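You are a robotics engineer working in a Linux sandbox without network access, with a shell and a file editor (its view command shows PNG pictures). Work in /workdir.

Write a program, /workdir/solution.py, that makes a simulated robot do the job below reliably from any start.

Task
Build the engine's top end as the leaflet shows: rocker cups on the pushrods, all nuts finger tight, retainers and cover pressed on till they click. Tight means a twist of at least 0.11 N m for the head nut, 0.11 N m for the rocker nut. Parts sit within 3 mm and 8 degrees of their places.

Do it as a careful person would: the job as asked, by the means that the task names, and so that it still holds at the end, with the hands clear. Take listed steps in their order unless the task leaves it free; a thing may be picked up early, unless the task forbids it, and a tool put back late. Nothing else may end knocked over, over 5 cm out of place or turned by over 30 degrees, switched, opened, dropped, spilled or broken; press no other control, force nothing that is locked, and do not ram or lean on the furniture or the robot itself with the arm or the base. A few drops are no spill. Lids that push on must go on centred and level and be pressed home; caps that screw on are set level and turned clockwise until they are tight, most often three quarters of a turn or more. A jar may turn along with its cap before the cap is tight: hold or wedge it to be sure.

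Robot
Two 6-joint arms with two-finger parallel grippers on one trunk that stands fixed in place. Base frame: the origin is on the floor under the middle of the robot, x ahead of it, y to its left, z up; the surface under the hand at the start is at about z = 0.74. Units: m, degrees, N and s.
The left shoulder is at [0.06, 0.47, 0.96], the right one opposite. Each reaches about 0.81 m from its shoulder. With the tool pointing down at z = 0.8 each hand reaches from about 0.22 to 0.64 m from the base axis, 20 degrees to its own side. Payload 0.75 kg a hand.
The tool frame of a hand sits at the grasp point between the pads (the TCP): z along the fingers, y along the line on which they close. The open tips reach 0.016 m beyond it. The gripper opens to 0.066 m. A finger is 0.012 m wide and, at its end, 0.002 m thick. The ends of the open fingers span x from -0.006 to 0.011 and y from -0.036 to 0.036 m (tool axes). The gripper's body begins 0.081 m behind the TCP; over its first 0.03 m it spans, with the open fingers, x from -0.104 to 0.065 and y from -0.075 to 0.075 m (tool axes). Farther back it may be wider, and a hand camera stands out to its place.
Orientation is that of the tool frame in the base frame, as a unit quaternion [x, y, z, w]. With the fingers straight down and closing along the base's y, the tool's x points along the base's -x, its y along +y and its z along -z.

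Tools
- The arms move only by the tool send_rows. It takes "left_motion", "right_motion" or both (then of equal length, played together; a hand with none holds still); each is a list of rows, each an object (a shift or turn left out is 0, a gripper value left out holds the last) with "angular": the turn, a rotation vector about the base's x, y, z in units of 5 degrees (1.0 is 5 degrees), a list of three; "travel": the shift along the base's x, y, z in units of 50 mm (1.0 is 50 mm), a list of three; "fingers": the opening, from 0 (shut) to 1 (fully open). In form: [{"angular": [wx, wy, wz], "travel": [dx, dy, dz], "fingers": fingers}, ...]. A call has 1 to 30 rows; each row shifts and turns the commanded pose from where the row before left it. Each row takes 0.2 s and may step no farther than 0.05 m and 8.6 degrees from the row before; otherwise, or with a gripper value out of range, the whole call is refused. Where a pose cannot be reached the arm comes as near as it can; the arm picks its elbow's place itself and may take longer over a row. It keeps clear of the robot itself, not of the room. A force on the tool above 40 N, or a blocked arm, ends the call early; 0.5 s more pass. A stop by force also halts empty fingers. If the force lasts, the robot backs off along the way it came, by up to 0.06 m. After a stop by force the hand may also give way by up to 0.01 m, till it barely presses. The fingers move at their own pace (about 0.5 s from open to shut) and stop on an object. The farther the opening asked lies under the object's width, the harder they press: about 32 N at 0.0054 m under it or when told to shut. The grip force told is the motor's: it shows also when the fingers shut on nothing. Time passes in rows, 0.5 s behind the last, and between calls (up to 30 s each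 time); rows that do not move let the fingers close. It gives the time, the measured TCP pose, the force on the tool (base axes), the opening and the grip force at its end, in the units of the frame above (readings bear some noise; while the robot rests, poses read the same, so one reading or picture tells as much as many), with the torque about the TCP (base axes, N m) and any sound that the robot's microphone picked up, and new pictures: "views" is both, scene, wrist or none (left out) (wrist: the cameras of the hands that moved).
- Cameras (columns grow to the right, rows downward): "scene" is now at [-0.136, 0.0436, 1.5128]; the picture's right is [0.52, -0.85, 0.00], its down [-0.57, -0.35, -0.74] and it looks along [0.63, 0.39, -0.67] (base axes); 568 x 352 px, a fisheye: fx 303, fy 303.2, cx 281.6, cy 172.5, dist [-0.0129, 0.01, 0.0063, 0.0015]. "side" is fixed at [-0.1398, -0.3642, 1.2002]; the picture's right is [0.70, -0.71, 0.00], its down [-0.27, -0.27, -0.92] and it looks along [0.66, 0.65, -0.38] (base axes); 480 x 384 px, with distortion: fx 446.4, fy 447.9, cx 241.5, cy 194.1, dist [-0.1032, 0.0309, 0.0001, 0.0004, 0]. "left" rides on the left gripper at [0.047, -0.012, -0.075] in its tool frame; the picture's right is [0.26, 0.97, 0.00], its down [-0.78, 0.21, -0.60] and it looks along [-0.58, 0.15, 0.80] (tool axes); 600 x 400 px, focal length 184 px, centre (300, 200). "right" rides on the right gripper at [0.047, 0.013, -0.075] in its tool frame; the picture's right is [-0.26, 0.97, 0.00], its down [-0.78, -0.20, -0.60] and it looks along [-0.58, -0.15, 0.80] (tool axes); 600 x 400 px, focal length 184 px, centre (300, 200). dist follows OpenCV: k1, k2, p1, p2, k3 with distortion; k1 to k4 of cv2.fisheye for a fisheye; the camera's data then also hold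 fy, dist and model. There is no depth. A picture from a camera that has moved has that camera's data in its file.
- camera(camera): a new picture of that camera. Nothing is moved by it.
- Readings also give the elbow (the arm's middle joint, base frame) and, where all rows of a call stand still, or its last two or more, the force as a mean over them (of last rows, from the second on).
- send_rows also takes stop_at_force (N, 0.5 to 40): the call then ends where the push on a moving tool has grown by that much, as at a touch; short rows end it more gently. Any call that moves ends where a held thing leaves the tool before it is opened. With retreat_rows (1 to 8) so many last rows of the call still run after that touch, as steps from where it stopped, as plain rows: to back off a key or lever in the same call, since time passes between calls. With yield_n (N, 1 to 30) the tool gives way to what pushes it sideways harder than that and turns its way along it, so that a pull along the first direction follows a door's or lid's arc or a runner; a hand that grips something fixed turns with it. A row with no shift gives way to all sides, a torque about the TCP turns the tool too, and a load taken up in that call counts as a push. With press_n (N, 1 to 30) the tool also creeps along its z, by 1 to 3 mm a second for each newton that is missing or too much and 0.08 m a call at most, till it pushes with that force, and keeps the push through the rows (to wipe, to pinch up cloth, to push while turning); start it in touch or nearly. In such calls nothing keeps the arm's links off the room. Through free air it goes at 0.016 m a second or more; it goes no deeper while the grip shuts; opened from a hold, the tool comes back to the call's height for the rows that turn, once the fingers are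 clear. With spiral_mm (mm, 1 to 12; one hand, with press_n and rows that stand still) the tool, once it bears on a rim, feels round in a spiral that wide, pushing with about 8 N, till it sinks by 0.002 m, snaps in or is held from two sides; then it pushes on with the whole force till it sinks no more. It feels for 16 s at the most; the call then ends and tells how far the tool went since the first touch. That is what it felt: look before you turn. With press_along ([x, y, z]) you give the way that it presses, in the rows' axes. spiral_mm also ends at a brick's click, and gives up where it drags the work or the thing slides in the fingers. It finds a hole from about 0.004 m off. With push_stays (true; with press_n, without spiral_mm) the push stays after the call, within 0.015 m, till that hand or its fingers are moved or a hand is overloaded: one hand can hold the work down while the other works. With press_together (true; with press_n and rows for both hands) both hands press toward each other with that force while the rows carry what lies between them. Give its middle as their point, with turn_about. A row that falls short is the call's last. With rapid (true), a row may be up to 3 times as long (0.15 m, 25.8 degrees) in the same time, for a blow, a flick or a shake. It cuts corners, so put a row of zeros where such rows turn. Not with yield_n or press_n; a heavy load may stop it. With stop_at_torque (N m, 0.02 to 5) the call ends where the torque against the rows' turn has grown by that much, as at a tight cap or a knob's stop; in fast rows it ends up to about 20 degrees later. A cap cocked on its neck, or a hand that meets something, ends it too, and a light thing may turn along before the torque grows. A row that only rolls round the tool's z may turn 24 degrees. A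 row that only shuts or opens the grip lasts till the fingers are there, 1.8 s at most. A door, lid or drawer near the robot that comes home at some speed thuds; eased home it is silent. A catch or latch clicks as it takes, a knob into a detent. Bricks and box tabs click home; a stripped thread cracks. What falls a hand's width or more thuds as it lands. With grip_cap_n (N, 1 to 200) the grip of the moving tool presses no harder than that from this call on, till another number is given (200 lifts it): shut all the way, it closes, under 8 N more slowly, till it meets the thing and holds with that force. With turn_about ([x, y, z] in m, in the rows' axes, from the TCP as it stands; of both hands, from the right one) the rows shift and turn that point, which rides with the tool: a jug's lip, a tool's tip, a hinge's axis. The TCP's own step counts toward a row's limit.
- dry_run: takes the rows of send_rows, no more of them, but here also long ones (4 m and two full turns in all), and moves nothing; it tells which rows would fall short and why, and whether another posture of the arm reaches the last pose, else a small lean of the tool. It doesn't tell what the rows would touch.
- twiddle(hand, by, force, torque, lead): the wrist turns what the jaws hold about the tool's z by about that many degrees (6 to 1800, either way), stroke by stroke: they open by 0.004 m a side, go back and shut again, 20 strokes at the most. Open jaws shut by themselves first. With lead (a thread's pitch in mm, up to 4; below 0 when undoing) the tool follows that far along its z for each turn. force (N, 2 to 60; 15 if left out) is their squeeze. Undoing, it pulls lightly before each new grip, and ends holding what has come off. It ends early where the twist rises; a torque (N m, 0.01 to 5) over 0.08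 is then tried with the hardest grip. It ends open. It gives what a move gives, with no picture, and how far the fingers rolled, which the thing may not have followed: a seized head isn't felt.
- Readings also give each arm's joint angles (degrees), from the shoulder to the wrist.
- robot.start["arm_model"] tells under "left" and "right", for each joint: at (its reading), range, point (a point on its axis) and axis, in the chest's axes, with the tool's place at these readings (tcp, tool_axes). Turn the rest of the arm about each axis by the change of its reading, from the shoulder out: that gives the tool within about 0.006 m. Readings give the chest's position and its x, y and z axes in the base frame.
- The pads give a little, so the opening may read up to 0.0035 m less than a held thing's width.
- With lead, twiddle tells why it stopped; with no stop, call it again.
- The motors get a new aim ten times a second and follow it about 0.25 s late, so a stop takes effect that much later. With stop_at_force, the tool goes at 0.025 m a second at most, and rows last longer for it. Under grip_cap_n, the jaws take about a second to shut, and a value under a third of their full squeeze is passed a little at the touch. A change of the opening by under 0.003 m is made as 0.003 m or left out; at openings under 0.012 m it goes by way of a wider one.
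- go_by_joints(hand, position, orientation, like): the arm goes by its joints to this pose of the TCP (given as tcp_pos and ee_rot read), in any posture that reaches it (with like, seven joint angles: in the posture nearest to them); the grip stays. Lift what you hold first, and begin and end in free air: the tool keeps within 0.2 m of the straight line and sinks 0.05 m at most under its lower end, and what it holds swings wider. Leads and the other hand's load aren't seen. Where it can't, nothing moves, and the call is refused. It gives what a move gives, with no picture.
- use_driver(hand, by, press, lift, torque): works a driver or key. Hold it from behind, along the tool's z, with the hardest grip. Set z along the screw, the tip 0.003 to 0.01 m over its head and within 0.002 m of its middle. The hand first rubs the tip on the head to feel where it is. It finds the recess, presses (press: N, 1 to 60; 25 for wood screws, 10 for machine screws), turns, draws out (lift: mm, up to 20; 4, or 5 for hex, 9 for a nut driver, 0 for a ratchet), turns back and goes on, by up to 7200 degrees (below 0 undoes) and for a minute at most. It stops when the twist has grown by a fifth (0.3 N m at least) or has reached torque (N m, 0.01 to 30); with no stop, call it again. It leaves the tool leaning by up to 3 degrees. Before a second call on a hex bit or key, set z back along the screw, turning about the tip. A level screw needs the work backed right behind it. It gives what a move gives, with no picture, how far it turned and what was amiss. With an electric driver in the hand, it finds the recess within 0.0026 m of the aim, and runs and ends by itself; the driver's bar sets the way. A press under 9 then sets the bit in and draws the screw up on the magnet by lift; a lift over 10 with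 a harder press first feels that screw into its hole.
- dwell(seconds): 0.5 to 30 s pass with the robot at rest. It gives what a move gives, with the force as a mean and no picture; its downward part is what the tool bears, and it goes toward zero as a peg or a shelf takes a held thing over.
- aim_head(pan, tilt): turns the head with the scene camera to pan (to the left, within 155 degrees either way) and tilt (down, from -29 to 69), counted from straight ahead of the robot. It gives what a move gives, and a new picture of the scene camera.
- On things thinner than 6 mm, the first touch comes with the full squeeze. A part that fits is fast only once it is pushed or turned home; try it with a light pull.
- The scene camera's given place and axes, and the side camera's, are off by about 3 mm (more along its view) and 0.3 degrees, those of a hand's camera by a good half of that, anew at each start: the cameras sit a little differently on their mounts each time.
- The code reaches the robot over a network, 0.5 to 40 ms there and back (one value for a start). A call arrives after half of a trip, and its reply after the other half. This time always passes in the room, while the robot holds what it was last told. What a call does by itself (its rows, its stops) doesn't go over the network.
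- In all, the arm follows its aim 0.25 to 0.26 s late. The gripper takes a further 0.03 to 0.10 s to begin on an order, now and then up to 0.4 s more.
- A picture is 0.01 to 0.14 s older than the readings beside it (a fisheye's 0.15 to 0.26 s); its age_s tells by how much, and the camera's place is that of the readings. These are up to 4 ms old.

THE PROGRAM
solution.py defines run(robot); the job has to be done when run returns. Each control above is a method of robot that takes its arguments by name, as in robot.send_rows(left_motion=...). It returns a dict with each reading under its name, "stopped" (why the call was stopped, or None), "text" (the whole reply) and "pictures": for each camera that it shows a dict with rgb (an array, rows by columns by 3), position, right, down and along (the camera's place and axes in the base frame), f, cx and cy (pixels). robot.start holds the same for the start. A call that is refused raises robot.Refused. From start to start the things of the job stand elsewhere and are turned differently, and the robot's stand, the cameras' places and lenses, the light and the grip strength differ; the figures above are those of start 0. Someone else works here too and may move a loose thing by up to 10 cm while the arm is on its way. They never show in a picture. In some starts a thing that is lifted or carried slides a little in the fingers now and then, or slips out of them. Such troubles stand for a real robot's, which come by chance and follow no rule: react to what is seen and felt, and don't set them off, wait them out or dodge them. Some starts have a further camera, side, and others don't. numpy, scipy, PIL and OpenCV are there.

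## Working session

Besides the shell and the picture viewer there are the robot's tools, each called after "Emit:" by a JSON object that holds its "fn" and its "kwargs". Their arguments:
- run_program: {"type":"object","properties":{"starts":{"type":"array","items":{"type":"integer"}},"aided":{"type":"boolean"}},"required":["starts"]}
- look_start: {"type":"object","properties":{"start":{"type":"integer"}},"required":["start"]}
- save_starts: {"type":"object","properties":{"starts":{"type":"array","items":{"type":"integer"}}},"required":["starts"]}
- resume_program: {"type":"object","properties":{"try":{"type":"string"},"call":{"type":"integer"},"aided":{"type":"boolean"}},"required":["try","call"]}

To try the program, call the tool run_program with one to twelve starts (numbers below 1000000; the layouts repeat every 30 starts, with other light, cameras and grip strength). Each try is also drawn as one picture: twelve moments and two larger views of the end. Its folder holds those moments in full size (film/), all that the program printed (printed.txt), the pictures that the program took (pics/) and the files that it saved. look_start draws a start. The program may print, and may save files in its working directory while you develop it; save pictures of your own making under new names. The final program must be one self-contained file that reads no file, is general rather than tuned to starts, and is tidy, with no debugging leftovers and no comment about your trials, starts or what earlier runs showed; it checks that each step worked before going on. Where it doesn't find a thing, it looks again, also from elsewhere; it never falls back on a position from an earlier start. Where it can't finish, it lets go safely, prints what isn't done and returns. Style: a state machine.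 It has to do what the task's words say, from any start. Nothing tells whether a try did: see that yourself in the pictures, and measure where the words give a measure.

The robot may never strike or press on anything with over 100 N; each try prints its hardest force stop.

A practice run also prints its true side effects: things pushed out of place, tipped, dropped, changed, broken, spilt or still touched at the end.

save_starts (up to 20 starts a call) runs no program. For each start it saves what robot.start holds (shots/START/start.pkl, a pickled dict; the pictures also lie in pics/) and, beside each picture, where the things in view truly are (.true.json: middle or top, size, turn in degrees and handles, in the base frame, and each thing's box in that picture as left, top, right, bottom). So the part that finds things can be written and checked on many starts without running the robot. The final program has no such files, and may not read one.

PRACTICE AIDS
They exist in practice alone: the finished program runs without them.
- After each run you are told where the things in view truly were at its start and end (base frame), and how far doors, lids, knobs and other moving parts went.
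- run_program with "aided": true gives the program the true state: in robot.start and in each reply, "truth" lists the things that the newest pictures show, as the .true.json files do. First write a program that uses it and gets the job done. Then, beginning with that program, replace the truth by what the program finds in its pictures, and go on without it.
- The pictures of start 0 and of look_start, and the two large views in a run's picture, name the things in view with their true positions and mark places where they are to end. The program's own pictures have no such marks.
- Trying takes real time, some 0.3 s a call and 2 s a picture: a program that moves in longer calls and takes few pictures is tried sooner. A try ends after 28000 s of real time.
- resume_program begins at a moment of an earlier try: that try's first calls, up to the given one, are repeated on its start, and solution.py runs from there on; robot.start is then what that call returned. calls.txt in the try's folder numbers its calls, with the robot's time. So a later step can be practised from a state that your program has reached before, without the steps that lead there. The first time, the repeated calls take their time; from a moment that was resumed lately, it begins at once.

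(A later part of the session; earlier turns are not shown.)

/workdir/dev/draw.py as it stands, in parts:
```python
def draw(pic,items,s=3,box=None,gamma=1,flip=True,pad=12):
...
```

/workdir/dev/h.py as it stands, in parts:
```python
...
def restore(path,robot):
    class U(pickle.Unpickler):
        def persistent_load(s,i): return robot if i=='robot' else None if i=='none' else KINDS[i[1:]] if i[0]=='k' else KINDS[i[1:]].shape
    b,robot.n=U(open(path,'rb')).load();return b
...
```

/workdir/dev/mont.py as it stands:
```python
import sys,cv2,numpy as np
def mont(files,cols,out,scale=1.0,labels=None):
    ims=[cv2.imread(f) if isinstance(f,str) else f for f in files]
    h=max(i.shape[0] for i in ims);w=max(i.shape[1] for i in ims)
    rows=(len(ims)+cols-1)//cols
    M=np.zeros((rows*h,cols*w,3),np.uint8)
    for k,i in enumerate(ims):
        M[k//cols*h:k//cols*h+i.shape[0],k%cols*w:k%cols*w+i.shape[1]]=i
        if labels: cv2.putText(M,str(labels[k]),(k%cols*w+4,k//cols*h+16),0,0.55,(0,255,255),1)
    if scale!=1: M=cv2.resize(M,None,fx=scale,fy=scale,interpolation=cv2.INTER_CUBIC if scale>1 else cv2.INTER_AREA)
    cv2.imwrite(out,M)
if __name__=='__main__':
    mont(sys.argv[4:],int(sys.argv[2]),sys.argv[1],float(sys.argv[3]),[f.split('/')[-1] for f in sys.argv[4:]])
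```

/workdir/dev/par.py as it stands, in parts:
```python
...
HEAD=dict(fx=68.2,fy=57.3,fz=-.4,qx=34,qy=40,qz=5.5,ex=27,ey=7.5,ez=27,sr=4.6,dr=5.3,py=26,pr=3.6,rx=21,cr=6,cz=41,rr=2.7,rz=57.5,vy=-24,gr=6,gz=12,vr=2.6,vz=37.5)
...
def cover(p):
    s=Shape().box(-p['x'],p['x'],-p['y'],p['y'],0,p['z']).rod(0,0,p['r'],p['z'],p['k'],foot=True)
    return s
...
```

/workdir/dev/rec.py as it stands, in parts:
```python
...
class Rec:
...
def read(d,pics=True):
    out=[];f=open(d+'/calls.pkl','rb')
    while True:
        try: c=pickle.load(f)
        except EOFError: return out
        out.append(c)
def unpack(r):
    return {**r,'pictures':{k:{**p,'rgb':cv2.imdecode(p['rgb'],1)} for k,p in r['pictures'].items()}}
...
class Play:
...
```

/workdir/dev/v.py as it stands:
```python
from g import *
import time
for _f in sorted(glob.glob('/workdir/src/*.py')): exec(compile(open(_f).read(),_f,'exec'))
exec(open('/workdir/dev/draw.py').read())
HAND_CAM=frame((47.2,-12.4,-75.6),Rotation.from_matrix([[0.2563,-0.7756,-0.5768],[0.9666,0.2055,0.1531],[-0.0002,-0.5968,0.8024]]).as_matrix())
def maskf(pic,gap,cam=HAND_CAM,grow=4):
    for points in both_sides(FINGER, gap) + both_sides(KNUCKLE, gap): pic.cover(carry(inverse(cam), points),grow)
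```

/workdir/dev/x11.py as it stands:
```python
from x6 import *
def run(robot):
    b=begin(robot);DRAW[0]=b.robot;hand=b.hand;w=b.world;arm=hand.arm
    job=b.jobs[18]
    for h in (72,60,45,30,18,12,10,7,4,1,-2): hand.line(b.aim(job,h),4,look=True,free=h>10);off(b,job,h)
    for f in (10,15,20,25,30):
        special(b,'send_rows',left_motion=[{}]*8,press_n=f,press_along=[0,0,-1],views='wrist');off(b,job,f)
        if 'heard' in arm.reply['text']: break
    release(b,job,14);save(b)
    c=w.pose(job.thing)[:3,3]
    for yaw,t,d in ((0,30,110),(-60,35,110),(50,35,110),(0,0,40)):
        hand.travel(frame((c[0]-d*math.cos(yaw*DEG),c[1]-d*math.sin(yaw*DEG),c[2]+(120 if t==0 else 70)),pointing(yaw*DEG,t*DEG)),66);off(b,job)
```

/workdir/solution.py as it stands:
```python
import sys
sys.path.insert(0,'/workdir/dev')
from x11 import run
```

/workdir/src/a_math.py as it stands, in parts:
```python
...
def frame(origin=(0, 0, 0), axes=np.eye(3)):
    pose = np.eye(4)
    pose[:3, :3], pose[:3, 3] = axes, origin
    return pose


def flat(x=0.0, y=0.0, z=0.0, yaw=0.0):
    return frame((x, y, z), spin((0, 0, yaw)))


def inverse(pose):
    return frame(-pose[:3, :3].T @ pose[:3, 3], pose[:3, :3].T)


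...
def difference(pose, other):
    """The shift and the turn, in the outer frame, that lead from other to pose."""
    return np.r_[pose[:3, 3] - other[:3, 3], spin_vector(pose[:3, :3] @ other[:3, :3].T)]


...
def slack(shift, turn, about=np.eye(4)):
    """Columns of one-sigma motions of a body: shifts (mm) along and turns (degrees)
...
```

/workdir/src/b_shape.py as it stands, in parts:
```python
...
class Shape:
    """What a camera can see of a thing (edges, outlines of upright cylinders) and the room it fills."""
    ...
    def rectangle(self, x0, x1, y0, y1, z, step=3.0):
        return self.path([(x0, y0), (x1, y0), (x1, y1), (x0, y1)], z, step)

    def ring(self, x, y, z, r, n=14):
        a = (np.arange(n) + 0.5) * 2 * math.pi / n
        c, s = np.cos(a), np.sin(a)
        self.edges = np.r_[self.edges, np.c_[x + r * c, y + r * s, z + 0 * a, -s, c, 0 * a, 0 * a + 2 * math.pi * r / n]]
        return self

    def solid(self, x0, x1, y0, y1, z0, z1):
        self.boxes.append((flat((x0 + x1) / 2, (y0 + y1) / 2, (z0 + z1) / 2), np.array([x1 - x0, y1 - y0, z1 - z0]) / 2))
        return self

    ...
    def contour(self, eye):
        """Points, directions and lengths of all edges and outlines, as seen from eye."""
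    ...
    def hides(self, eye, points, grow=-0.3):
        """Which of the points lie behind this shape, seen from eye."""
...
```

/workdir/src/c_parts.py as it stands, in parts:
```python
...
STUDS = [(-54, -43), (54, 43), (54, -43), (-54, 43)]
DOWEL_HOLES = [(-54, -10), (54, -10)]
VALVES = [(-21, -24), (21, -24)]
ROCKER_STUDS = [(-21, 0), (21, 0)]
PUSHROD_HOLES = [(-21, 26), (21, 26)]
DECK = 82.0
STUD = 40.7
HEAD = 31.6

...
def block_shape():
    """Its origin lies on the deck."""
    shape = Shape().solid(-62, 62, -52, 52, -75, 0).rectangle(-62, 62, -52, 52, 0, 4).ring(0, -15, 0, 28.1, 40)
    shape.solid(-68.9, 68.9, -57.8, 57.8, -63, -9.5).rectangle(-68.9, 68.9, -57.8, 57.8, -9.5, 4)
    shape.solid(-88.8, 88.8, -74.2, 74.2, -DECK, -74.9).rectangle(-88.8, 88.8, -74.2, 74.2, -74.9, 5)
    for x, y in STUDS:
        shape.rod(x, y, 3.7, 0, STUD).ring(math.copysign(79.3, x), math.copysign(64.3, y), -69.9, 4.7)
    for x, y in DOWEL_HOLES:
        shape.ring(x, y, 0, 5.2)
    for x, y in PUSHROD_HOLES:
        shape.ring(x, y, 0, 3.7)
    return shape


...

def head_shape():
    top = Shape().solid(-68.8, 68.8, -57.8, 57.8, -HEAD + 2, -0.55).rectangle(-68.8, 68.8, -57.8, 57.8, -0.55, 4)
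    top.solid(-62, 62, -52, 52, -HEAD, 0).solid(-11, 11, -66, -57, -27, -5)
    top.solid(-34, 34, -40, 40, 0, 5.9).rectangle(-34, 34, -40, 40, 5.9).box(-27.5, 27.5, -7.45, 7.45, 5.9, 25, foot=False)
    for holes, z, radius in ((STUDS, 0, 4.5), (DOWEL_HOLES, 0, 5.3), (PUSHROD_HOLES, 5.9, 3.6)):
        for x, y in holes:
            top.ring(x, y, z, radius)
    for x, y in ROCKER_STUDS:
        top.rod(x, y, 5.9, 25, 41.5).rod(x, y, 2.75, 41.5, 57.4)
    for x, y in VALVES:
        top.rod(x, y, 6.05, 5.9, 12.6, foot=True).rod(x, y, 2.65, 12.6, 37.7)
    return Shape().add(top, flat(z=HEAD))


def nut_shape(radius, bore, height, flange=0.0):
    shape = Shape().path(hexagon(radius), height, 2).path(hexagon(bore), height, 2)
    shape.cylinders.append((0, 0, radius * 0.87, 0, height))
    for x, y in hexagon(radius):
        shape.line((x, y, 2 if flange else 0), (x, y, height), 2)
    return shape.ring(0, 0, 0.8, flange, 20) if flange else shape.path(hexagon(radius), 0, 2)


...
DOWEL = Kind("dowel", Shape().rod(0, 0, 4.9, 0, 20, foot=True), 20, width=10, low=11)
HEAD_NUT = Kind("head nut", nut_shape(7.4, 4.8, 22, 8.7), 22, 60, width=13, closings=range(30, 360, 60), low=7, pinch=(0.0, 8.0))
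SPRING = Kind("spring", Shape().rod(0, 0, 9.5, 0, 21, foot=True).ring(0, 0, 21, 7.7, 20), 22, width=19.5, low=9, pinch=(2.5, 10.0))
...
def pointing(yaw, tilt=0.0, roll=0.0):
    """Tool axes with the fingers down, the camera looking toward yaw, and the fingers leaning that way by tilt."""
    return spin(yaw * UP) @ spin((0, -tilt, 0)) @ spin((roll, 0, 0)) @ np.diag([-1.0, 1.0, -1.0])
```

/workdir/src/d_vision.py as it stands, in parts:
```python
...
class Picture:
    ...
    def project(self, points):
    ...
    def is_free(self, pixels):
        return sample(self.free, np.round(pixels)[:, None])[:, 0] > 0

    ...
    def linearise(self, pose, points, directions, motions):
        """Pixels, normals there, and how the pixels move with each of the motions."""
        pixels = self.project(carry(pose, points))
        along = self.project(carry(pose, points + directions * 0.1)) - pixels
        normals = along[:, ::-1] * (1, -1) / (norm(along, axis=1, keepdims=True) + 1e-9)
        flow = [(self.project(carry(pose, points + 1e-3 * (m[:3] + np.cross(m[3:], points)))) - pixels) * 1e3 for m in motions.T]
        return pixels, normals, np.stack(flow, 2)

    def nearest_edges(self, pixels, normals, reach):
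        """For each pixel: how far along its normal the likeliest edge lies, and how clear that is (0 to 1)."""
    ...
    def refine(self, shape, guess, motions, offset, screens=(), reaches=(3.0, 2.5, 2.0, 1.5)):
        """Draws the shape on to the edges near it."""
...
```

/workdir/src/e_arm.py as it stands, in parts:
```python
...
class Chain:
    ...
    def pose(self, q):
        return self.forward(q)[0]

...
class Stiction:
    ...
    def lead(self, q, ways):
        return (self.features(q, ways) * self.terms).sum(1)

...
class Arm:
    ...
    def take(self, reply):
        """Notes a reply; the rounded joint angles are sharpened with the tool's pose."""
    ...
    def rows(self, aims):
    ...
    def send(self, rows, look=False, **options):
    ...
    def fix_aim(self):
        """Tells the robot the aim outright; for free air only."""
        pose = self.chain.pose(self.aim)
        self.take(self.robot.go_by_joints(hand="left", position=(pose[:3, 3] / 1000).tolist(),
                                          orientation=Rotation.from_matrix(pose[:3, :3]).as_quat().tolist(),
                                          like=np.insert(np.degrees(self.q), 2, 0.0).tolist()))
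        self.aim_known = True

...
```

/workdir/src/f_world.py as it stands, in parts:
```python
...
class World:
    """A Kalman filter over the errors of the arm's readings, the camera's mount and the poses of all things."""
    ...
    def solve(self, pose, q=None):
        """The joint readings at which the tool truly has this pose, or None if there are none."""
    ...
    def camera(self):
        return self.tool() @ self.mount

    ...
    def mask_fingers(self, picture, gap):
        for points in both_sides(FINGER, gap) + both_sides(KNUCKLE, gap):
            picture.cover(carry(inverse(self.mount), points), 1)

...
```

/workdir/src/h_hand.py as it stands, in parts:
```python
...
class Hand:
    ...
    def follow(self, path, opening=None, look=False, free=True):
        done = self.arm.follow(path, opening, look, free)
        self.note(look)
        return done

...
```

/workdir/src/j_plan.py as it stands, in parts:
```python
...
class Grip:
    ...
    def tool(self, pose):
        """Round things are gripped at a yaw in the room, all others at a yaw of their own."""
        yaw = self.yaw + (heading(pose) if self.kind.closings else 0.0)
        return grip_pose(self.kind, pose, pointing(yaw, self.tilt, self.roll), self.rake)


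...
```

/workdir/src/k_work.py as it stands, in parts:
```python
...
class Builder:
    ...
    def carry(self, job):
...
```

```bash
cd /workdir/dev; sed -n 80,110p par.py; cat > ba3.py <<'E'
from h import *
import par
PM=par.PM
def eng(p,n):
    s=Shape()
    s.solid(-p['fx'],p['fx'],-p['fy'],p['fy'],-110,p['fz']).rectangle(-p['fx'],p['fx'],-p['fy'],p['fy'],p['fz'],4)
    s.rectangle(-p['dx'],p['dx'],-p['dy'],p['dy'],0,4)
    s.rectangle(-p['bx'],p['bx'],-p['by'],p['by'],p['bz'],5)
    s.solid(-p['qx'],p['qx'],-p['qy'],p['qy'],0,p['qz']).rectangle(-p['qx'],p['qx'],-p['qy'],p['qy'],p['qz'])
    s.box(-p['ex'],p['ex'],-p['ey'],p['ey'],p['qz'],p['ez'],foot=False)
    for a,b in PM:
        s.ring(p['hx']*a,p['hy']*b,p['hz'],p['hr'])
        if (a,b)==(-1,-1) and n>=96: s.add(nut_shape(p['nr'],p['nb'],22,p['nf']),flat(-54,-43,0,p['nyaw']/10))
        elif (a,b)!=(-1,-1): s.ring(54*a,43*b,0,p['sr']).rod(54*a,43*b,p['str'],0,p['sz'])
    for a in(-1,1):
        k=(a+1)//2
        s.ring(54*a,p['ddy'],0,p['dr']).ring(p['px']*a,p['py'],p['qz'],p['pr'])
        s.rod(p['rx']*a,0,p['cr'],p['ez'],p['cz']).rod(p['rx']*a,0,p['rr'],p['cz'],p['rz'])
        s.rod(p['vx']*a,p['vy'],p['gr'],p['qz'],p['gz'],foot=True).rod(p['vx']*a,p['vy'],p['vr'],p['gz'],p['vz'])
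        if n>=(118,134)[k]: s.rod(p['vx']*a,p['vy'],p['spr'],p['qz'],p['spz'],foot=True)
        if n>=(155,228)[k]: s.rod(p['vx']*a,p['vy'],p['tr'],p['tz']-8,p['tz'],foot=True).ring(p['vx']*a,p['vy'],p['tz'],p['tb'])
        if n>=(196,217)[k]: s.rod(p['px']*a,p['py'],p['ur'],p['qz'],p['uz'])
        if n>=(244,259)[k]: s.add(ROCKER.shape,flat(p['rx']*a,0,p['kz']))
    return s
p=dict(fx=68.8,fy=57.8,fz=-.55,dx=62,dy=52,bx=88.8,by=74.2,bz=-107,hx=79.3,hy=64.3,hz=-102,hr=4.7,qx=34,qy=40,qz=5.9,ex=27.5,ey=7.45,ez=25,sr=4.5,str=3.7,sz=8,dr=5.3,ddy=-10,px=21,py=26,pr=3.6,rx=21,vx=21,cr=5.9,cz=41.5,rr=2.75,rz=57.4,vy=-24,gr=6,gz=12.6,vr=2.65,vz=37.7,
 nr=7.4,nb=4.8,nf=8.7,nyaw=5*DEG*10,spr=9.5,spz=27.5,tr=9.9,tz=36,tb=3.5,ur=2.9,uz=41.5,kz=40)
V=[]
for run,ck,base in (('016','016_start0/ck_0082*',73),('017','016_start0/ck_0088*',88),('018','018_start0/ck_0118*',98),('019','019_start0/ck_0196*',156),('020','020_start0/ck_0244*',217),('021','021_start0/ck_0273*',259)):
    d=glob.glob('/workdir/runs/%s_*'%run)[0];b=restore(glob.glob('/workdir/runs/'+ck)[0],Play(d));w=b.world;arm=b.hand.arm;head=b.kit[CYLINDER_HEAD][0]
    for i,(name,kw,r) in enumerate(read(d)):
        n=base+i-1
        if i<2 or isinstance(r,str): continue
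        r=unpack(r)
        if 'left_joint angles' in r: arm.take(r)
        if 'left' not in r['pictures'] or n==74: continue
        w.q=arm.q;pic=Picture(r['pictures']['left']);w.mask_fingers(pic,arm.gap)
        if norm(w.tool()[:2,3]-w.pose(head)[:2,3])>110: continue
        pic.cover(carry(inverse(w.mount),np.mgrid[-10:16:2j,-11:11:2j,-5:26:2j].reshape(3,-1).T),1)
        if 234<n<244 or 249<n<259: pic.cover(carry(inverse(w.mount),np.mgrid[-32:40:2j,-9:9:2j,0:24:2j].reshape(3,-1).T),1)
        T=inverse(w.camera())@w.pose(head)@flat(z=HEAD);f=pic.fit(eng(p,n),T,slack(1.5,.7))
        if f.support>.45 and f.length>900 and (not V or norm(difference(f.pose,V[-1]['T'])*(1,1,1,100,100,100))>7): V.append(dict(pic=pic,T=f.pose,n=n))
print(len(V),[v['n'] for v in V])
keys=list(p)
for it in range(8):
    H=np.eye(len(keys))/2**2;g=np.zeros(len(keys));cache={}
    for v in V:
        st=tuple(v['n']>=k for k in (96,118,134,155,228,196,217,244,259))
        if st not in cache: cache[st]=eng(p,v['n']),[eng({**p,k:p[k]+1e-3},v['n']) for k in keys]
        sh,shs=cache[st];pic=v['pic'];M=slack(5,3)
        f=pic.refine(sh,v['T'],M,np.zeros(6),reaches=(2.5,2,1.5));v['T']=T=f.pose;v['f']=f;v['sh']=sh
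        eye=inverse(T)[:3,3];P_,D,Ln=sh.contour(eye);seen=carry(T,P_)
        keep=(seen[:,2]>15)&(Ln>0)&pic.is_free(pic.project(seen))&~sh.hides(eye,P_)
        uv,nn,fl=pic.linearise(T,P_[keep],D[keep],M);Jc=np.einsum('ni,nik->nk',nn,fl)
        Jp=np.array([((pic.project(carry(T,c[keep]))-uv)*nn).sum(1)*1e3 if len(c:=s2.contour(eye)[0])==len(keep) else 0*uv[:,0] for s2 in shs]).T
        gap,cl=pic.nearest_edges(uv,nn,4 if it<4 else 2)
        ln=np.minimum(norm(pic.project(carry(T,P_[keep]+D[keep]*.1))-uv,axis=1)*10*Ln[keep],4)
        wt=ln*cl/(1+(gap/(2.5 if it<4 else 1))**2)**2
        A=np.linalg.inv((Jc.T*wt)@Jc+np.eye(6));B=(Jp.T*wt)@Jc
        H+=(Jp.T*wt)@Jp-B@A@B.T;g+=Jp.T@(wt*gap)-B@A@(Jc.T@(wt*gap))
    dp=np.linalg.solve(H,g)*1.3;p={k:p[k]+x for k,x in zip(keys,dp)}
    print(it,np.mean([v['f'].support for v in V]),abs(dp).max())
print(' '.join('%s=%.2f(%.2f)'%(k,p[k],s) for k,s in zip(keys,np.sqrt(np.diag(np.linalg.inv(H))))))
from mont import mont
mont([draw(v['pic'],[(v['sh'],v['T'])],640,gamma=.7) for v in V[2::max(1,len(V)//6)][:6]],3,'../tmp/m.png')
E
time python3 ba3.py
```

```text
            H+=(Jp.T*w)@Jp-B@A@B.T;g+=Jp.T@(w*gap)-B@A@(Jc.T@(w*gap))
        d=np.linalg.solve(H,g)
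        for k,x in zip(keys,d):p[k]+=x
    sd=np.sqrt(np.diag(np.linalg.inv(H)))
    print(', '.join('%s=%.2f'%(k,p[k])+('?' if s>.15 else '') for k,s in zip(keys,sd)))
    print('support',[round(V['f'].support,2) for V in views])
    return p
def gather(fn,p,W,files,minlen=500,mins=.45):
    sh=fn(p);out=[]
    for f in files:
        pic=Picture(load(f));maskf(pic,66)
        G=inverse(pic.pose)@W
        if pic.outline(sh,G)[2].clip(0,4).sum()<minlen or norm(G[:3,3])>330: continue
        tool=inverse(W)@pic.pose@inverse(HAND_CAM)
        t=time.time();F=pic.fit(sh,G,slack(5,2.5,tool),count=8)
        d=difference(W@inverse(F.pose)@inverse(HAND_CAM),pic.pose@inverse(HAND_CAM))
        print(f[-28:-9],'%.2f %d'%(F.support,F.length),d[:3].round(1),(d[3:]/DEG).round(1),'%.2fs'%(time.time()-t))
        if F.support>mins: out.append(dict(pic=pic,T=F.pose,f=F,file=f))
    return out
FILES=sorted(glob.glob('/workdir/runs/004_start0/pics/*left.png'))+sorted(glob.glob('/workdir/runs/005_start0/pics/*left.png'))[1:]+sorted(glob.glob('/workdir/runs/006_start0/pics/*left.png'))[1:-5]
73 [81, 82, 93, 90, 92, 96, 98, 101, 108, 109, 112, 113, 114, 115, 118, 124, 125, 127, 128, 129, 131, 134, 141, 142, 145, 148, 155, 162, 163, 166, 174, 181, 182, 186, 187, 188, 189, 191, 192, 193, 196, 202, 203, 207, 208, 209, 210, 211, 213, 214, 217, 218, 219, 220, 225, 228, 235, 236, 240, 241, 244, 250, 251, 255, 256, 258, 259, 265, 266, 273, 279, 280, 287]
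0 0.6049569468924189 2.1921403696338277
1 0.6484121801096462 0.574596475007991
2 0.6575748490286817 0.6677171087593479
3 0.6625974378349453 0.5422505849204189
4 0.6661378527239876 0.4231132347436928
5 0.6703138588068059 0.17995648911550005
6 0.6712181953513621 0.1719987925202113
7 0.6713152161926285 0.2073276271400128
fx=69.13(0.02) fy=58.29(0.01) fz=-1.21(0.03) dx=61.76(0.01) dy=52.72(0.01) bx=88.21(0.09) by=72.82(0.04) bz=-104.58(0.23) hx=78.87(0.09) hy=63.27(0.04) hz=-101.13(0.23) hr=4.53(0.02) qx=34.47(0.01) qy=41.54(0.01) qz=4.12(0.03) ex=28.30(0.02) ey=8.15(0.01) ez=22.98(0.03) sr=4.84(0.02) str=3.41(0.01) sz=9.82(0.04) dr=5.52(0.01) ddy=-10.64(0.02) px=21.14(0.03) py=26.94(0.04) pr=3.77(0.03) rx=21.31(0.01) vx=21.48(0.01) cr=6.10(0.01) cz=40.74(0.03) rr=2.91(0.01) rz=56.61(0.05) vy=-24.30(0.01) gr=6.30(0.03) gz=11.71(0.16) vr=2.87(0.01) vz=36.39(0.04) nr=7.26(0.01) nb=4.89(0.01) nf=8.45(0.01) nyaw=1.06(0.03) spr=9.77(0.01) spz=25.26(0.06) tr=10.22(0.01) tz=34.57(0.04) tb=4.14(0.01) ur=2.37(0.02) uz=40.44(0.10) kz=37.86(0.05)
real	0m34.310s
user	0m59.551s
sys	0m0.893s
```

View /workdir/tmp/m.png

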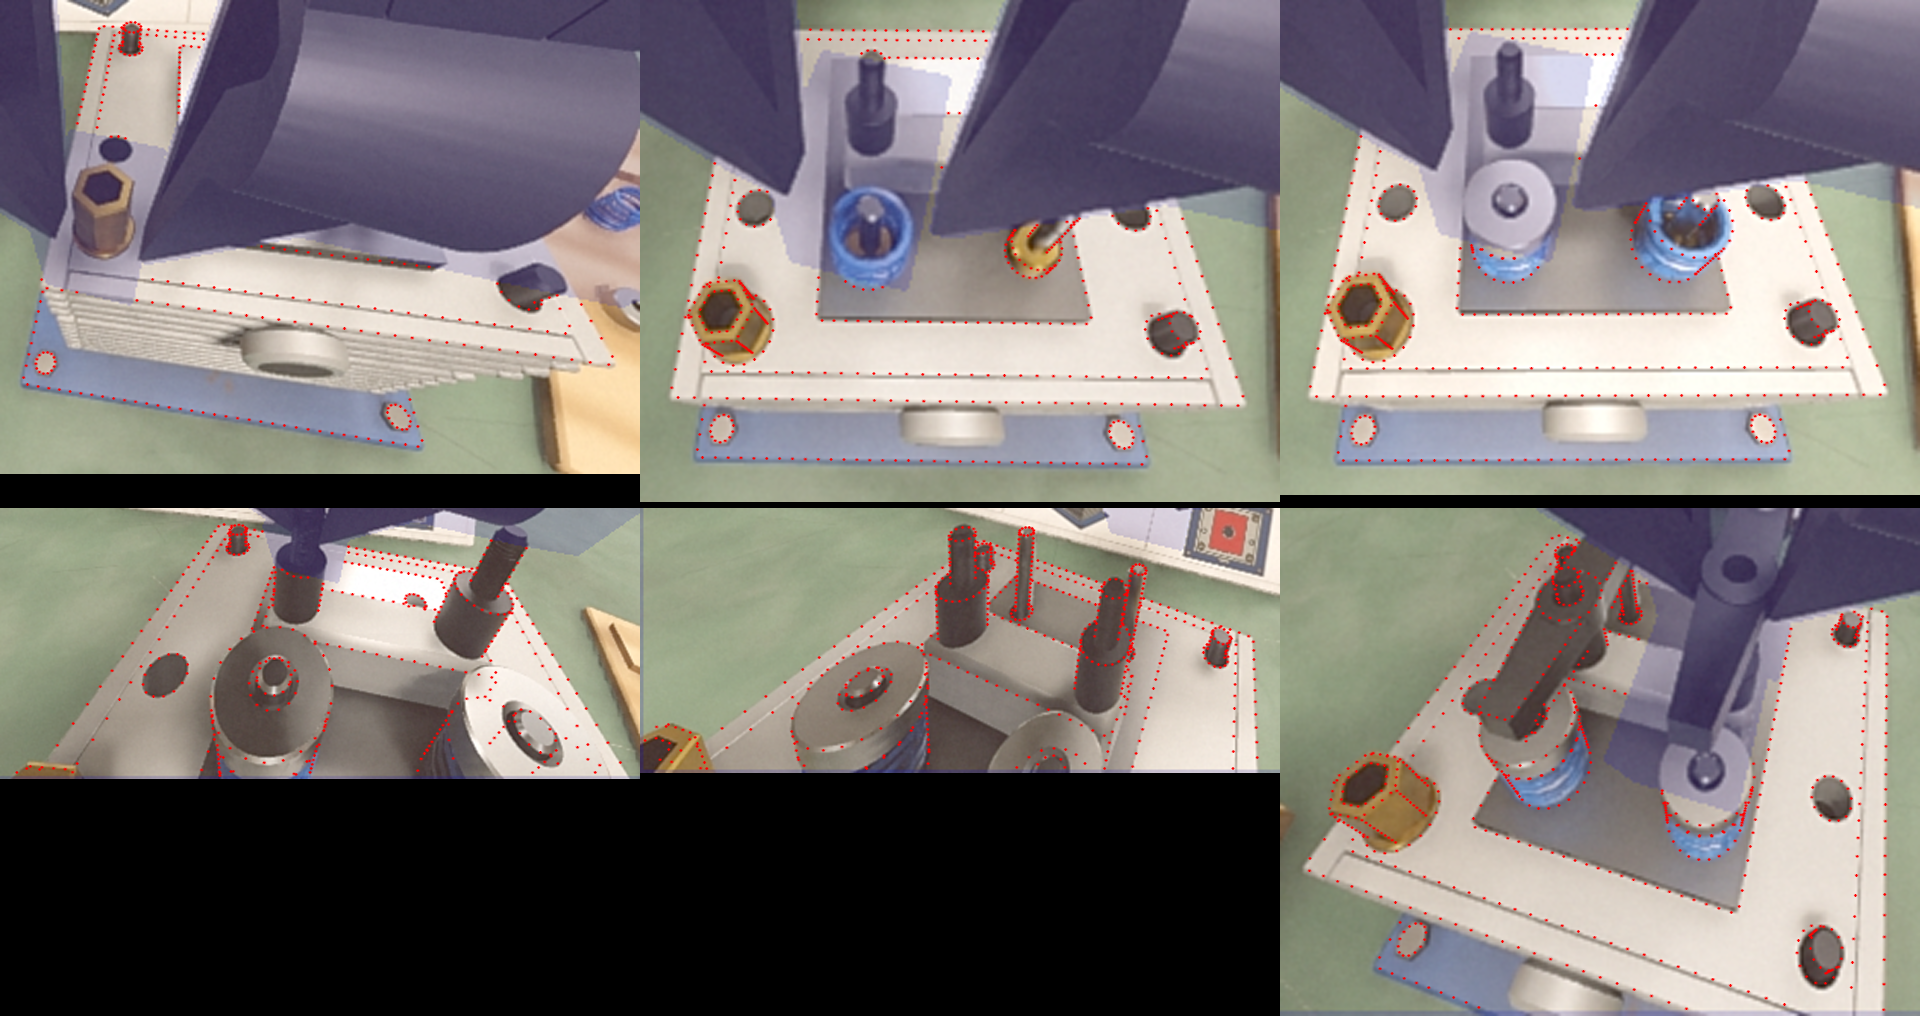

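```bash
cd /workdir; python3 - <<'E'
p='src/c_parts.py';s=open(p).read()
a=s.index('def head_shape');b=s.index('def nut_shape')
s=s[:a]+'''def head_shape():
    top = Shape().solid(-69, 69, -58, 58, -HEAD + 2, -0.5).rectangle(-69, 69, -58, 58, -0.5, 4)
    top.solid(-62, 62, -52, 52, -HEAD, 0).solid(-11, 11, -66, -57, -27, -5)
    top.solid(-34.3, 34.3, -41, 41, 0, 5.4).rectangle(-34.3, 34.3, -41, 41, 5.4).box(-28.1, 28.1, -8, 8, 5.4, 24.2, foot=False)
    for holes, z, radius in ((STUDS, 0.3, 4.75), (DOWEL_HOLES, 0.3, 5.45), (PUSHROD_HOLES, 5.5, 3.7)):
        for x, y in holes:
            top.ring(x, y, z, radius)
    for x, y in ROCKER_STUDS:
        top.rod(x, y, 6.05, 24.2, 41.8).rod(x, y, 2.9, 41.8, 57.9)
    for x, y in VALVES:
        top.rod(x, y, 6.2, 5.4, 12.6, foot=True).rod(x, y, 2.85, 12.6, 37.5)
    return Shape().add(top, flat(z=HEAD))


'''+s[b:]
s=s.replace("STUD = 40.7\nHEAD = 31.6","STUD = 41.2\nHEAD = 30.3")
s=s.replace("VALVES = [(-21, -24), (21, -24)]","VALVES = [(-21.2, -24.2), (21.2, -24.2)]").replace("ROCKER_STUDS = [(-21, 0), (21, 0)]","ROCKER_STUDS = [(-21.2, 0), (21.2, 0)]").replace("PUSHROD_HOLES = [(-21, 26), (21, 26)]","PUSHROD_HOLES = [(-21.1, 26.3), (21.1, 26.3)]")
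s=s.replace("shape.rod(x, y, 3.7, 0, STUD)","shape.rod(x, y, 3.6, 0, STUD)")
s=s.replace("nut_shape(7.4, 4.8, 22, 8.7)","nut_shape(7.35, 4.85, 22, 8.55)")
open(p,'w').write(s)
E
cat > dev/x12.py <<'E'
from h import *
def run(robot):
    arm=Arm(Rec(robot));ch=arm.chain;arm.fix_aim();w=World(ch,robot.start);rng=np.random.default_rng(0)
    q0=w.solve(frame((440,350,950),pointing(0,10*DEG)))
    for k in range(3): arm.follow(np.linspace(arm.q,q0+(k!=2)*(1-2*k)*3*DEG,10)[1:])
    print('steps of the aim, 0.04 deg each');
    for s in (1,-1):
        arm.follow(np.linspace(arm.q,arm.q+s*1*DEG,4)[1:]);a0=arm.aim.copy();b0=arm.q.copy()
        for i in range(1,11):
            arm.send(arm.rows([a0+s*i*.04*DEG])+[{}]);print(s,i,(arm.q-b0)/DEG,(arm.aim-arm.q)/DEG)
    print('re-approach')
    for s in (1,-1):
      for amp,n in ((.3,1),(.6,2)):
        L=[]
        for i in range(6):
            q=q0+rng.normal(size=6)*.1*DEG;way=np.full(6,s);st=arm.stiction
            aims=[q-s*amp*DEG+st.lead(q,-way)]*2+[q-s*amp*DEG+st.lead(q,way*.8)]+[q-s*amp*DEG*(1-j/n)+st.lead(q,way) for j in range(1,n+1)]
            arm.send(arm.rows(aims)+[{}]);L.append((arm.q-q)/DEG)
        print(s,amp,np.mean(L,0),np.std(L,0)*100)
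E
sed -i 's/x11/x12/' solution.py
```

```text
(no output)
```

Emit:
{"fn": "run_program", "kwargs": {"starts": [1,2]}}

```text
start 1: the program ran to its end; ended at 71 s after 50 calls; force stops 0; side effects: none; picture: runs/024_start1/film.png
truly, at the start (base frame, m): copper head gasket middle [0.357, 0.589, 0.755], turned -86.0 degrees; cylinder head middle [0.526, 0.541, 0.784], turned -101.0 degrees; valve spring middle [0.522, 0.093, 0.761], turned -116.0 degrees; engine pushrod middle [0.523, -0.041, 0.805], turned -116.0 degrees; rocker arm middle [0.448, 0.007, 0.757], turned -116.0 degrees; valve spring middle [0.5, 0.049, 0.761], turned -116.0 degrees; engine pushrod middle [0.499, -0.09, 0.805], turned -116.0 degrees; rocker arm middle [0.429, -0.034, 0.757], turned -116.0 degrees; head nut middle [0.414, 0.146, 0.761], turned -116.0 degrees; head nut middle [0.389, 0.094, 0.761], turned -116.0 degrees; head nut middle [0.363, 0.042, 0.761], turned -116.0 degrees; head nut middle [0.338, -0.01, 0.761], turned -116.0 degrees; spring retainer middle [0.468, 0.12, 0.754], turned -116.0 degrees; rocker nut middle [0.436, -0.084, 0.757], turned -116.0 degrees; spring retainer middle [0.446, 0.075, 0.754], turned -116.0 degrees; rocker nut middle [0.382, -0.057, 0.757], turned -116.0 degrees
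truly, at the end (base frame, m): copper head gasket middle [0.357, 0.589, 0.755], turned -86.0 degrees; cylinder head middle [0.526, 0.541, 0.784], turned -101.0 degrees; valve spring middle [0.522, 0.093, 0.761], turned -116.0 degrees; engine pushrod middle [0.523, -0.041, 0.805], turned -116.0 degrees; rocker arm middle [0.448, 0.007, 0.757], turned -116.0 degrees; valve spring middle [0.5, 0.049, 0.761], turned -116.0 degrees; engine pushrod middle [0.499, -0.09, 0.805], turned -116.0 degrees; rocker arm middle [0.429, -0.034, 0.757], turned -116.0 degrees; head nut middle [0.414, 0.146, 0.761], turned -116.0 degrees; head nut middle [0.389, 0.094, 0.761], turned -116.0 degrees; head nut middle [0.363, 0.042, 0.761], turned -116.0 degrees; head nut middle [0.338, -0.01, 0.761], turned -116.0 degrees; spring retainer middle [0.468, 0.12, 0.754], turned -116.0 degrees; rocker nut middle [0.436, -0.084, 0.757], turned -116.0 degrees; spring retainer middle [0.446, 0.075, 0.754], turned -116.0 degrees; rocker nut middle [0.382, -0.057, 0.757], turned -116.0 degrees
steps of the aim, 0.04 deg each
1 1 [ 0.03  0.1   0.2   0.01 -0.05  0.08] [ 0.08 -0.02 -0.06  0.07  0.19  0.03]
1 2 [ 0.1   0.17  0.36 -0.02 -0.04  0.07] [ 0.06 -0.05 -0.18  0.14  0.22  0.08]
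1 3 [ 0.13  0.2   0.39 -0.02 -0.02  0.08] [ 0.07 -0.04 -0.17  0.18  0.25  0.11]
1 4 [ 0.17  0.2   0.49 -0.02 -0.02  0.2 ] [ 0.06 -0.01 -0.23  0.22  0.29  0.04]
1 5 [ 0.26  0.32  0.58 -0.    0.06  0.19] [ 0.02 -0.08 -0.28  0.25  0.25  0.09]
1 6 [ 0.26  0.33  0.6  -0.    0.05  0.19] [ 0.05 -0.06 -0.26  0.28  0.29  0.12]
1 7 [0.25 0.37 0.6  0.07 0.09 0.18] [ 0.1  -0.05 -0.22  0.25  0.29  0.18]
1 8 [0.23 0.42 0.68 0.39 0.05 0.06] [ 0.17 -0.06 -0.26 -0.03  0.37  0.34]
1 9 [0.35 0.44 0.73 0.35 0.09 0.17] [ 0.09 -0.04 -0.27  0.05  0.38  0.26]
1 10 [0.35 0.47 0.82 0.36 0.1  0.17] [ 0.13 -0.04 -0.32  0.08  0.4   0.3 ]
-1 1 [-0.09 -0.04 -0.17 -0.01 -0.02  0.01] [ 0.07 -1.95 -0.7  -0.33 -0.12 -0.1 ]
-1 2 [-0.17 -0.03 -0.33 -0.03 -0.03 -0.12] [ 0.1  -2.   -0.59 -0.35 -0.15 -0.02]
-1 3 [-0.26 -0.09 -0.6  -0.38  0.02 -0.17] [ 0.16 -1.98 -0.35 -0.04 -0.24 -0.  ]
-1 4 [-0.26 -0.11 -0.62 -0.38 -0.11 -0.17] [ 0.12 -2.   -0.37 -0.08 -0.15 -0.04]
-1 5 [-0.28 -0.13 -0.64 -0.4  -0.2  -0.18] [ 0.1  -2.03 -0.39 -0.11 -0.1  -0.08]
-1 6 [-0.29 -0.17 -0.65 -0.38 -0.25 -0.18] [ 0.07 -2.02 -0.43 -0.16 -0.09 -0.12]
-1 7 [-0.27 -0.21 -0.63 -0.37 -0.3  -0.18] [ 0.01 -2.03 -0.49 -0.21 -0.08 -0.16]
-1 8 [-0.36 -0.22 -0.7  -0.39 -0.29 -0.2 ] [ 0.05 -2.05 -0.46 -0.23 -0.13 -0.18]
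-1 9 [-0.49 -0.27 -0.68 -0.41 -0.32 -0.31] [ 0.14 -2.04 -0.52 -0.25 -0.14 -0.11]
-1 10 [-0.48 -0.61 -0.71 -0.59 -0.83 -0.28] [ 0.09 -1.74 -0.52 -0.11  0.33 -0.18]
re-approach
1 0.3 [-0.12 -0.06  0.38 -0.15 -0.38  0.06] [ 5.98 14.29 13.42 14.07  7.8  19.38]
1 0.6 [-0.17 -0.05  0.34 -0.27 -0.32  0.17] [ 6.21 10.36  9.02 11.11  7.07 19.74]
-1 0.3 [-0.17 -0.18  0.39 -0.02 -0.27 -0.13] [ 6.93  7.53  8.42 17.54 17.94 13.19]
-1 0.6 [-0.15 -0.1   0.3  -0.08 -0.16 -0.1 ] [10.77  8.15  7.15  7.89 14.29 23.71]

start 2: the program ran to its end; ended at 69 s after 50 calls; force stops 0; side effects: none; picture: runs/024_start2/film.png
truly, at the start (base frame, m): locating dowel middle [0.512, 0.155, 0.76], turned -108.0 degrees; locating dowel middle [0.496, 0.108, 0.76], turned -108.0 degrees; copper head gasket middle [0.33, 0.576, 0.755], turned -113.0 degrees; cylinder head middle [0.505, 0.534, 0.784], turned -65.0 degrees; valve spring middle [0.455, 0.174, 0.761], turned -108.0 degrees; engine pushrod middle [0.474, 0.041, 0.805], turned -108.0 degrees; rocker arm middle [0.394, 0.078, 0.757], turned -108.0 degrees; valve spring middle [0.439, 0.127, 0.761], turned -108.0 degrees; engine pushrod middle [0.457, -0.011, 0.805], turned -108.0 degrees; rocker arm middle [0.38, 0.036, 0.757], turned -108.0 degrees; head nut middle [0.341, 0.211, 0.761], turned -108.0 degrees; head nut middle [0.323, 0.156, 0.761], turned -108.0 degrees; head nut middle [0.305, 0.101, 0.761], turned -108.0 degrees; head nut middle [0.287, 0.046, 0.761], turned -108.0 degrees; spring retainer middle [0.398, 0.193, 0.754], turned -108.0 degrees; rocker nut middle [0.393, -0.013, 0.757], turned -108.0 degrees
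truly, at the end (base frame, m): locating dowel middle [0.512, 0.155, 0.76], turned -108.0 degrees; locating dowel middle [0.496, 0.108, 0.76], turned -108.0 degrees; copper head gasket middle [0.33, 0.576, 0.755], turned -113.0 degrees; cylinder head middle [0.505, 0.534, 0.784], turned -65.0 degrees; valve spring middle [0.455, 0.174, 0.761], turned -108.0 degrees; engine pushrod middle [0.474, 0.041, 0.805], turned -108.0 degrees; rocker arm middle [0.394, 0.078, 0.757], turned -108.0 degrees; valve spring middle [0.439, 0.127, 0.761], turned -108.0 degrees; engine pushrod middle [0.457, -0.011, 0.805], turned -108.0 degrees; rocker arm middle [0.38, 0.036, 0.757], turned -108.0 degrees; head nut middle [0.341, 0.211, 0.761], turned -108.0 degrees; head nut middle [0.323, 0.156, 0.761], turned -108.0 degrees; head nut middle [0.305, 0.101, 0.761], turned -108.0 degrees; head nut middle [0.287, 0.046, 0.761], turned -108.0 degrees; spring retainer middle [0.398, 0.193, 0.754], turned -108.0 degrees; rocker nut middle [0.393, -0.013, 0.757], turned -108.0 degrees
steps of the aim, 0.04 deg each
1 1 [ 0.01 -0.02  0.15 -0.01 -0.01  0.01] [ 0.06  0.02 -0.12 -0.06  0.43  0.04]
1 2 [ 0.1  -0.02  0.35 -0.04 -0.03  0.  ] [ 0.01  0.05 -0.28  0.01  0.48  0.08]
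1 3 [ 0.19 -0.    0.37 -0.03 -0.    0.1 ] [-0.04  0.08 -0.26  0.05  0.5   0.03]
1 4 [0.19 0.12 0.39 0.25 0.43 0.09] [-0.01 -0.01 -0.24 -0.2   0.11  0.07]
1 5 [0.19 0.18 0.37 0.28 0.49 0.02] [ 0.04 -0.02 -0.18 -0.18  0.08  0.19]
1 6 [0.17 0.19 0.39 0.3  0.49 0.01] [ 0.1   0.01 -0.16 -0.16  0.13  0.24]
1 7 [ 0.18  0.27  0.4   0.26  0.5  -0.02] [ 0.13 -0.04 -0.13 -0.09  0.15  0.3 ]
1 8 [ 0.17  0.27  0.59  0.25  0.52 -0.02] [ 0.18 -0.   -0.28 -0.04  0.18  0.34]
1 9 [0.24 0.38 0.63 0.28 0.48 0.07] [ 0.15 -0.06 -0.28 -0.02  0.26  0.29]
1 10 [0.32 0.38 0.66 0.29 0.48 0.1 ] [ 0.1  -0.03 -0.27  0.01  0.3   0.31]
-1 1 [-0.01 -0.   -0.07 -0.01  0.03 -0.  ] [-0.21 -1.97 -0.73  0.01 -0.16 -0.33]
-1 2 [-0.07 -0.06 -0.08  0.01  0.04  0.01] [-0.2  -1.96 -0.77 -0.04 -0.2  -0.39]
-1 3 [-0.22 -0.05 -0.29  0.02  0.03 -0.18] [-0.08 -2.   -0.6  -0.09 -0.23 -0.24]
-1 4 [-0.25 -0.13 -0.27 -0.03 -0.09 -0.21] [-0.1  -1.96 -0.66 -0.08 -0.16 -0.24]
-1 5 [-0.25 -0.14 -0.33 -0.04 -0.05 -0.22] [-0.13 -1.99 -0.63 -0.12 -0.24 -0.28]
-1 6 [-0.42 -0.17 -0.38 -0.02 -0.08 -0.34] [-0.   -2.   -0.63 -0.18 -0.24 -0.2 ]
-1 7 [-0.42 -0.21 -0.38 -0.03 -0.12 -0.34] [-0.04 -2.   -0.66 -0.2  -0.24 -0.24]
-1 8 [-0.42 -0.44 -0.41 -0.18 -0.68 -0.59] [-0.08 -1.81 -0.68 -0.09  0.28 -0.02]
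-1 9 [-0.43 -0.45 -0.47 -0.25 -0.57 -0.59] [-0.12 -1.85 -0.66 -0.06  0.12 -0.07]
-1 10 [-0.43 -0.47 -0.53 -0.25 -0.49 -0.59] [-0.16 -1.86 -0.64 -0.1   0.01 -0.11]
re-approach
1 0.3 [ 0.04 -0.29  0.44 -0.11 -0.25  0.03] [ 6.36  3.32 10.3   7.03  6.99 18.7 ]
1 0.6 [ 0.   -0.23  0.45 -0.09 -0.26  0.2 ] [ 8.59 13.86 16.46 15.93 12.67 14.92]
-1 0.3 [-0.15 -0.06  0.3  -0.08 -0.22 -0.27] [11.43 14.91  6.6  12.98  7.15 27.76]
-1 0.6 [-0.11 -0.19  0.46 -0.02 -0.29 -0.15] [10.24 15.16 14.92  9.88 15.82 18.87]
```

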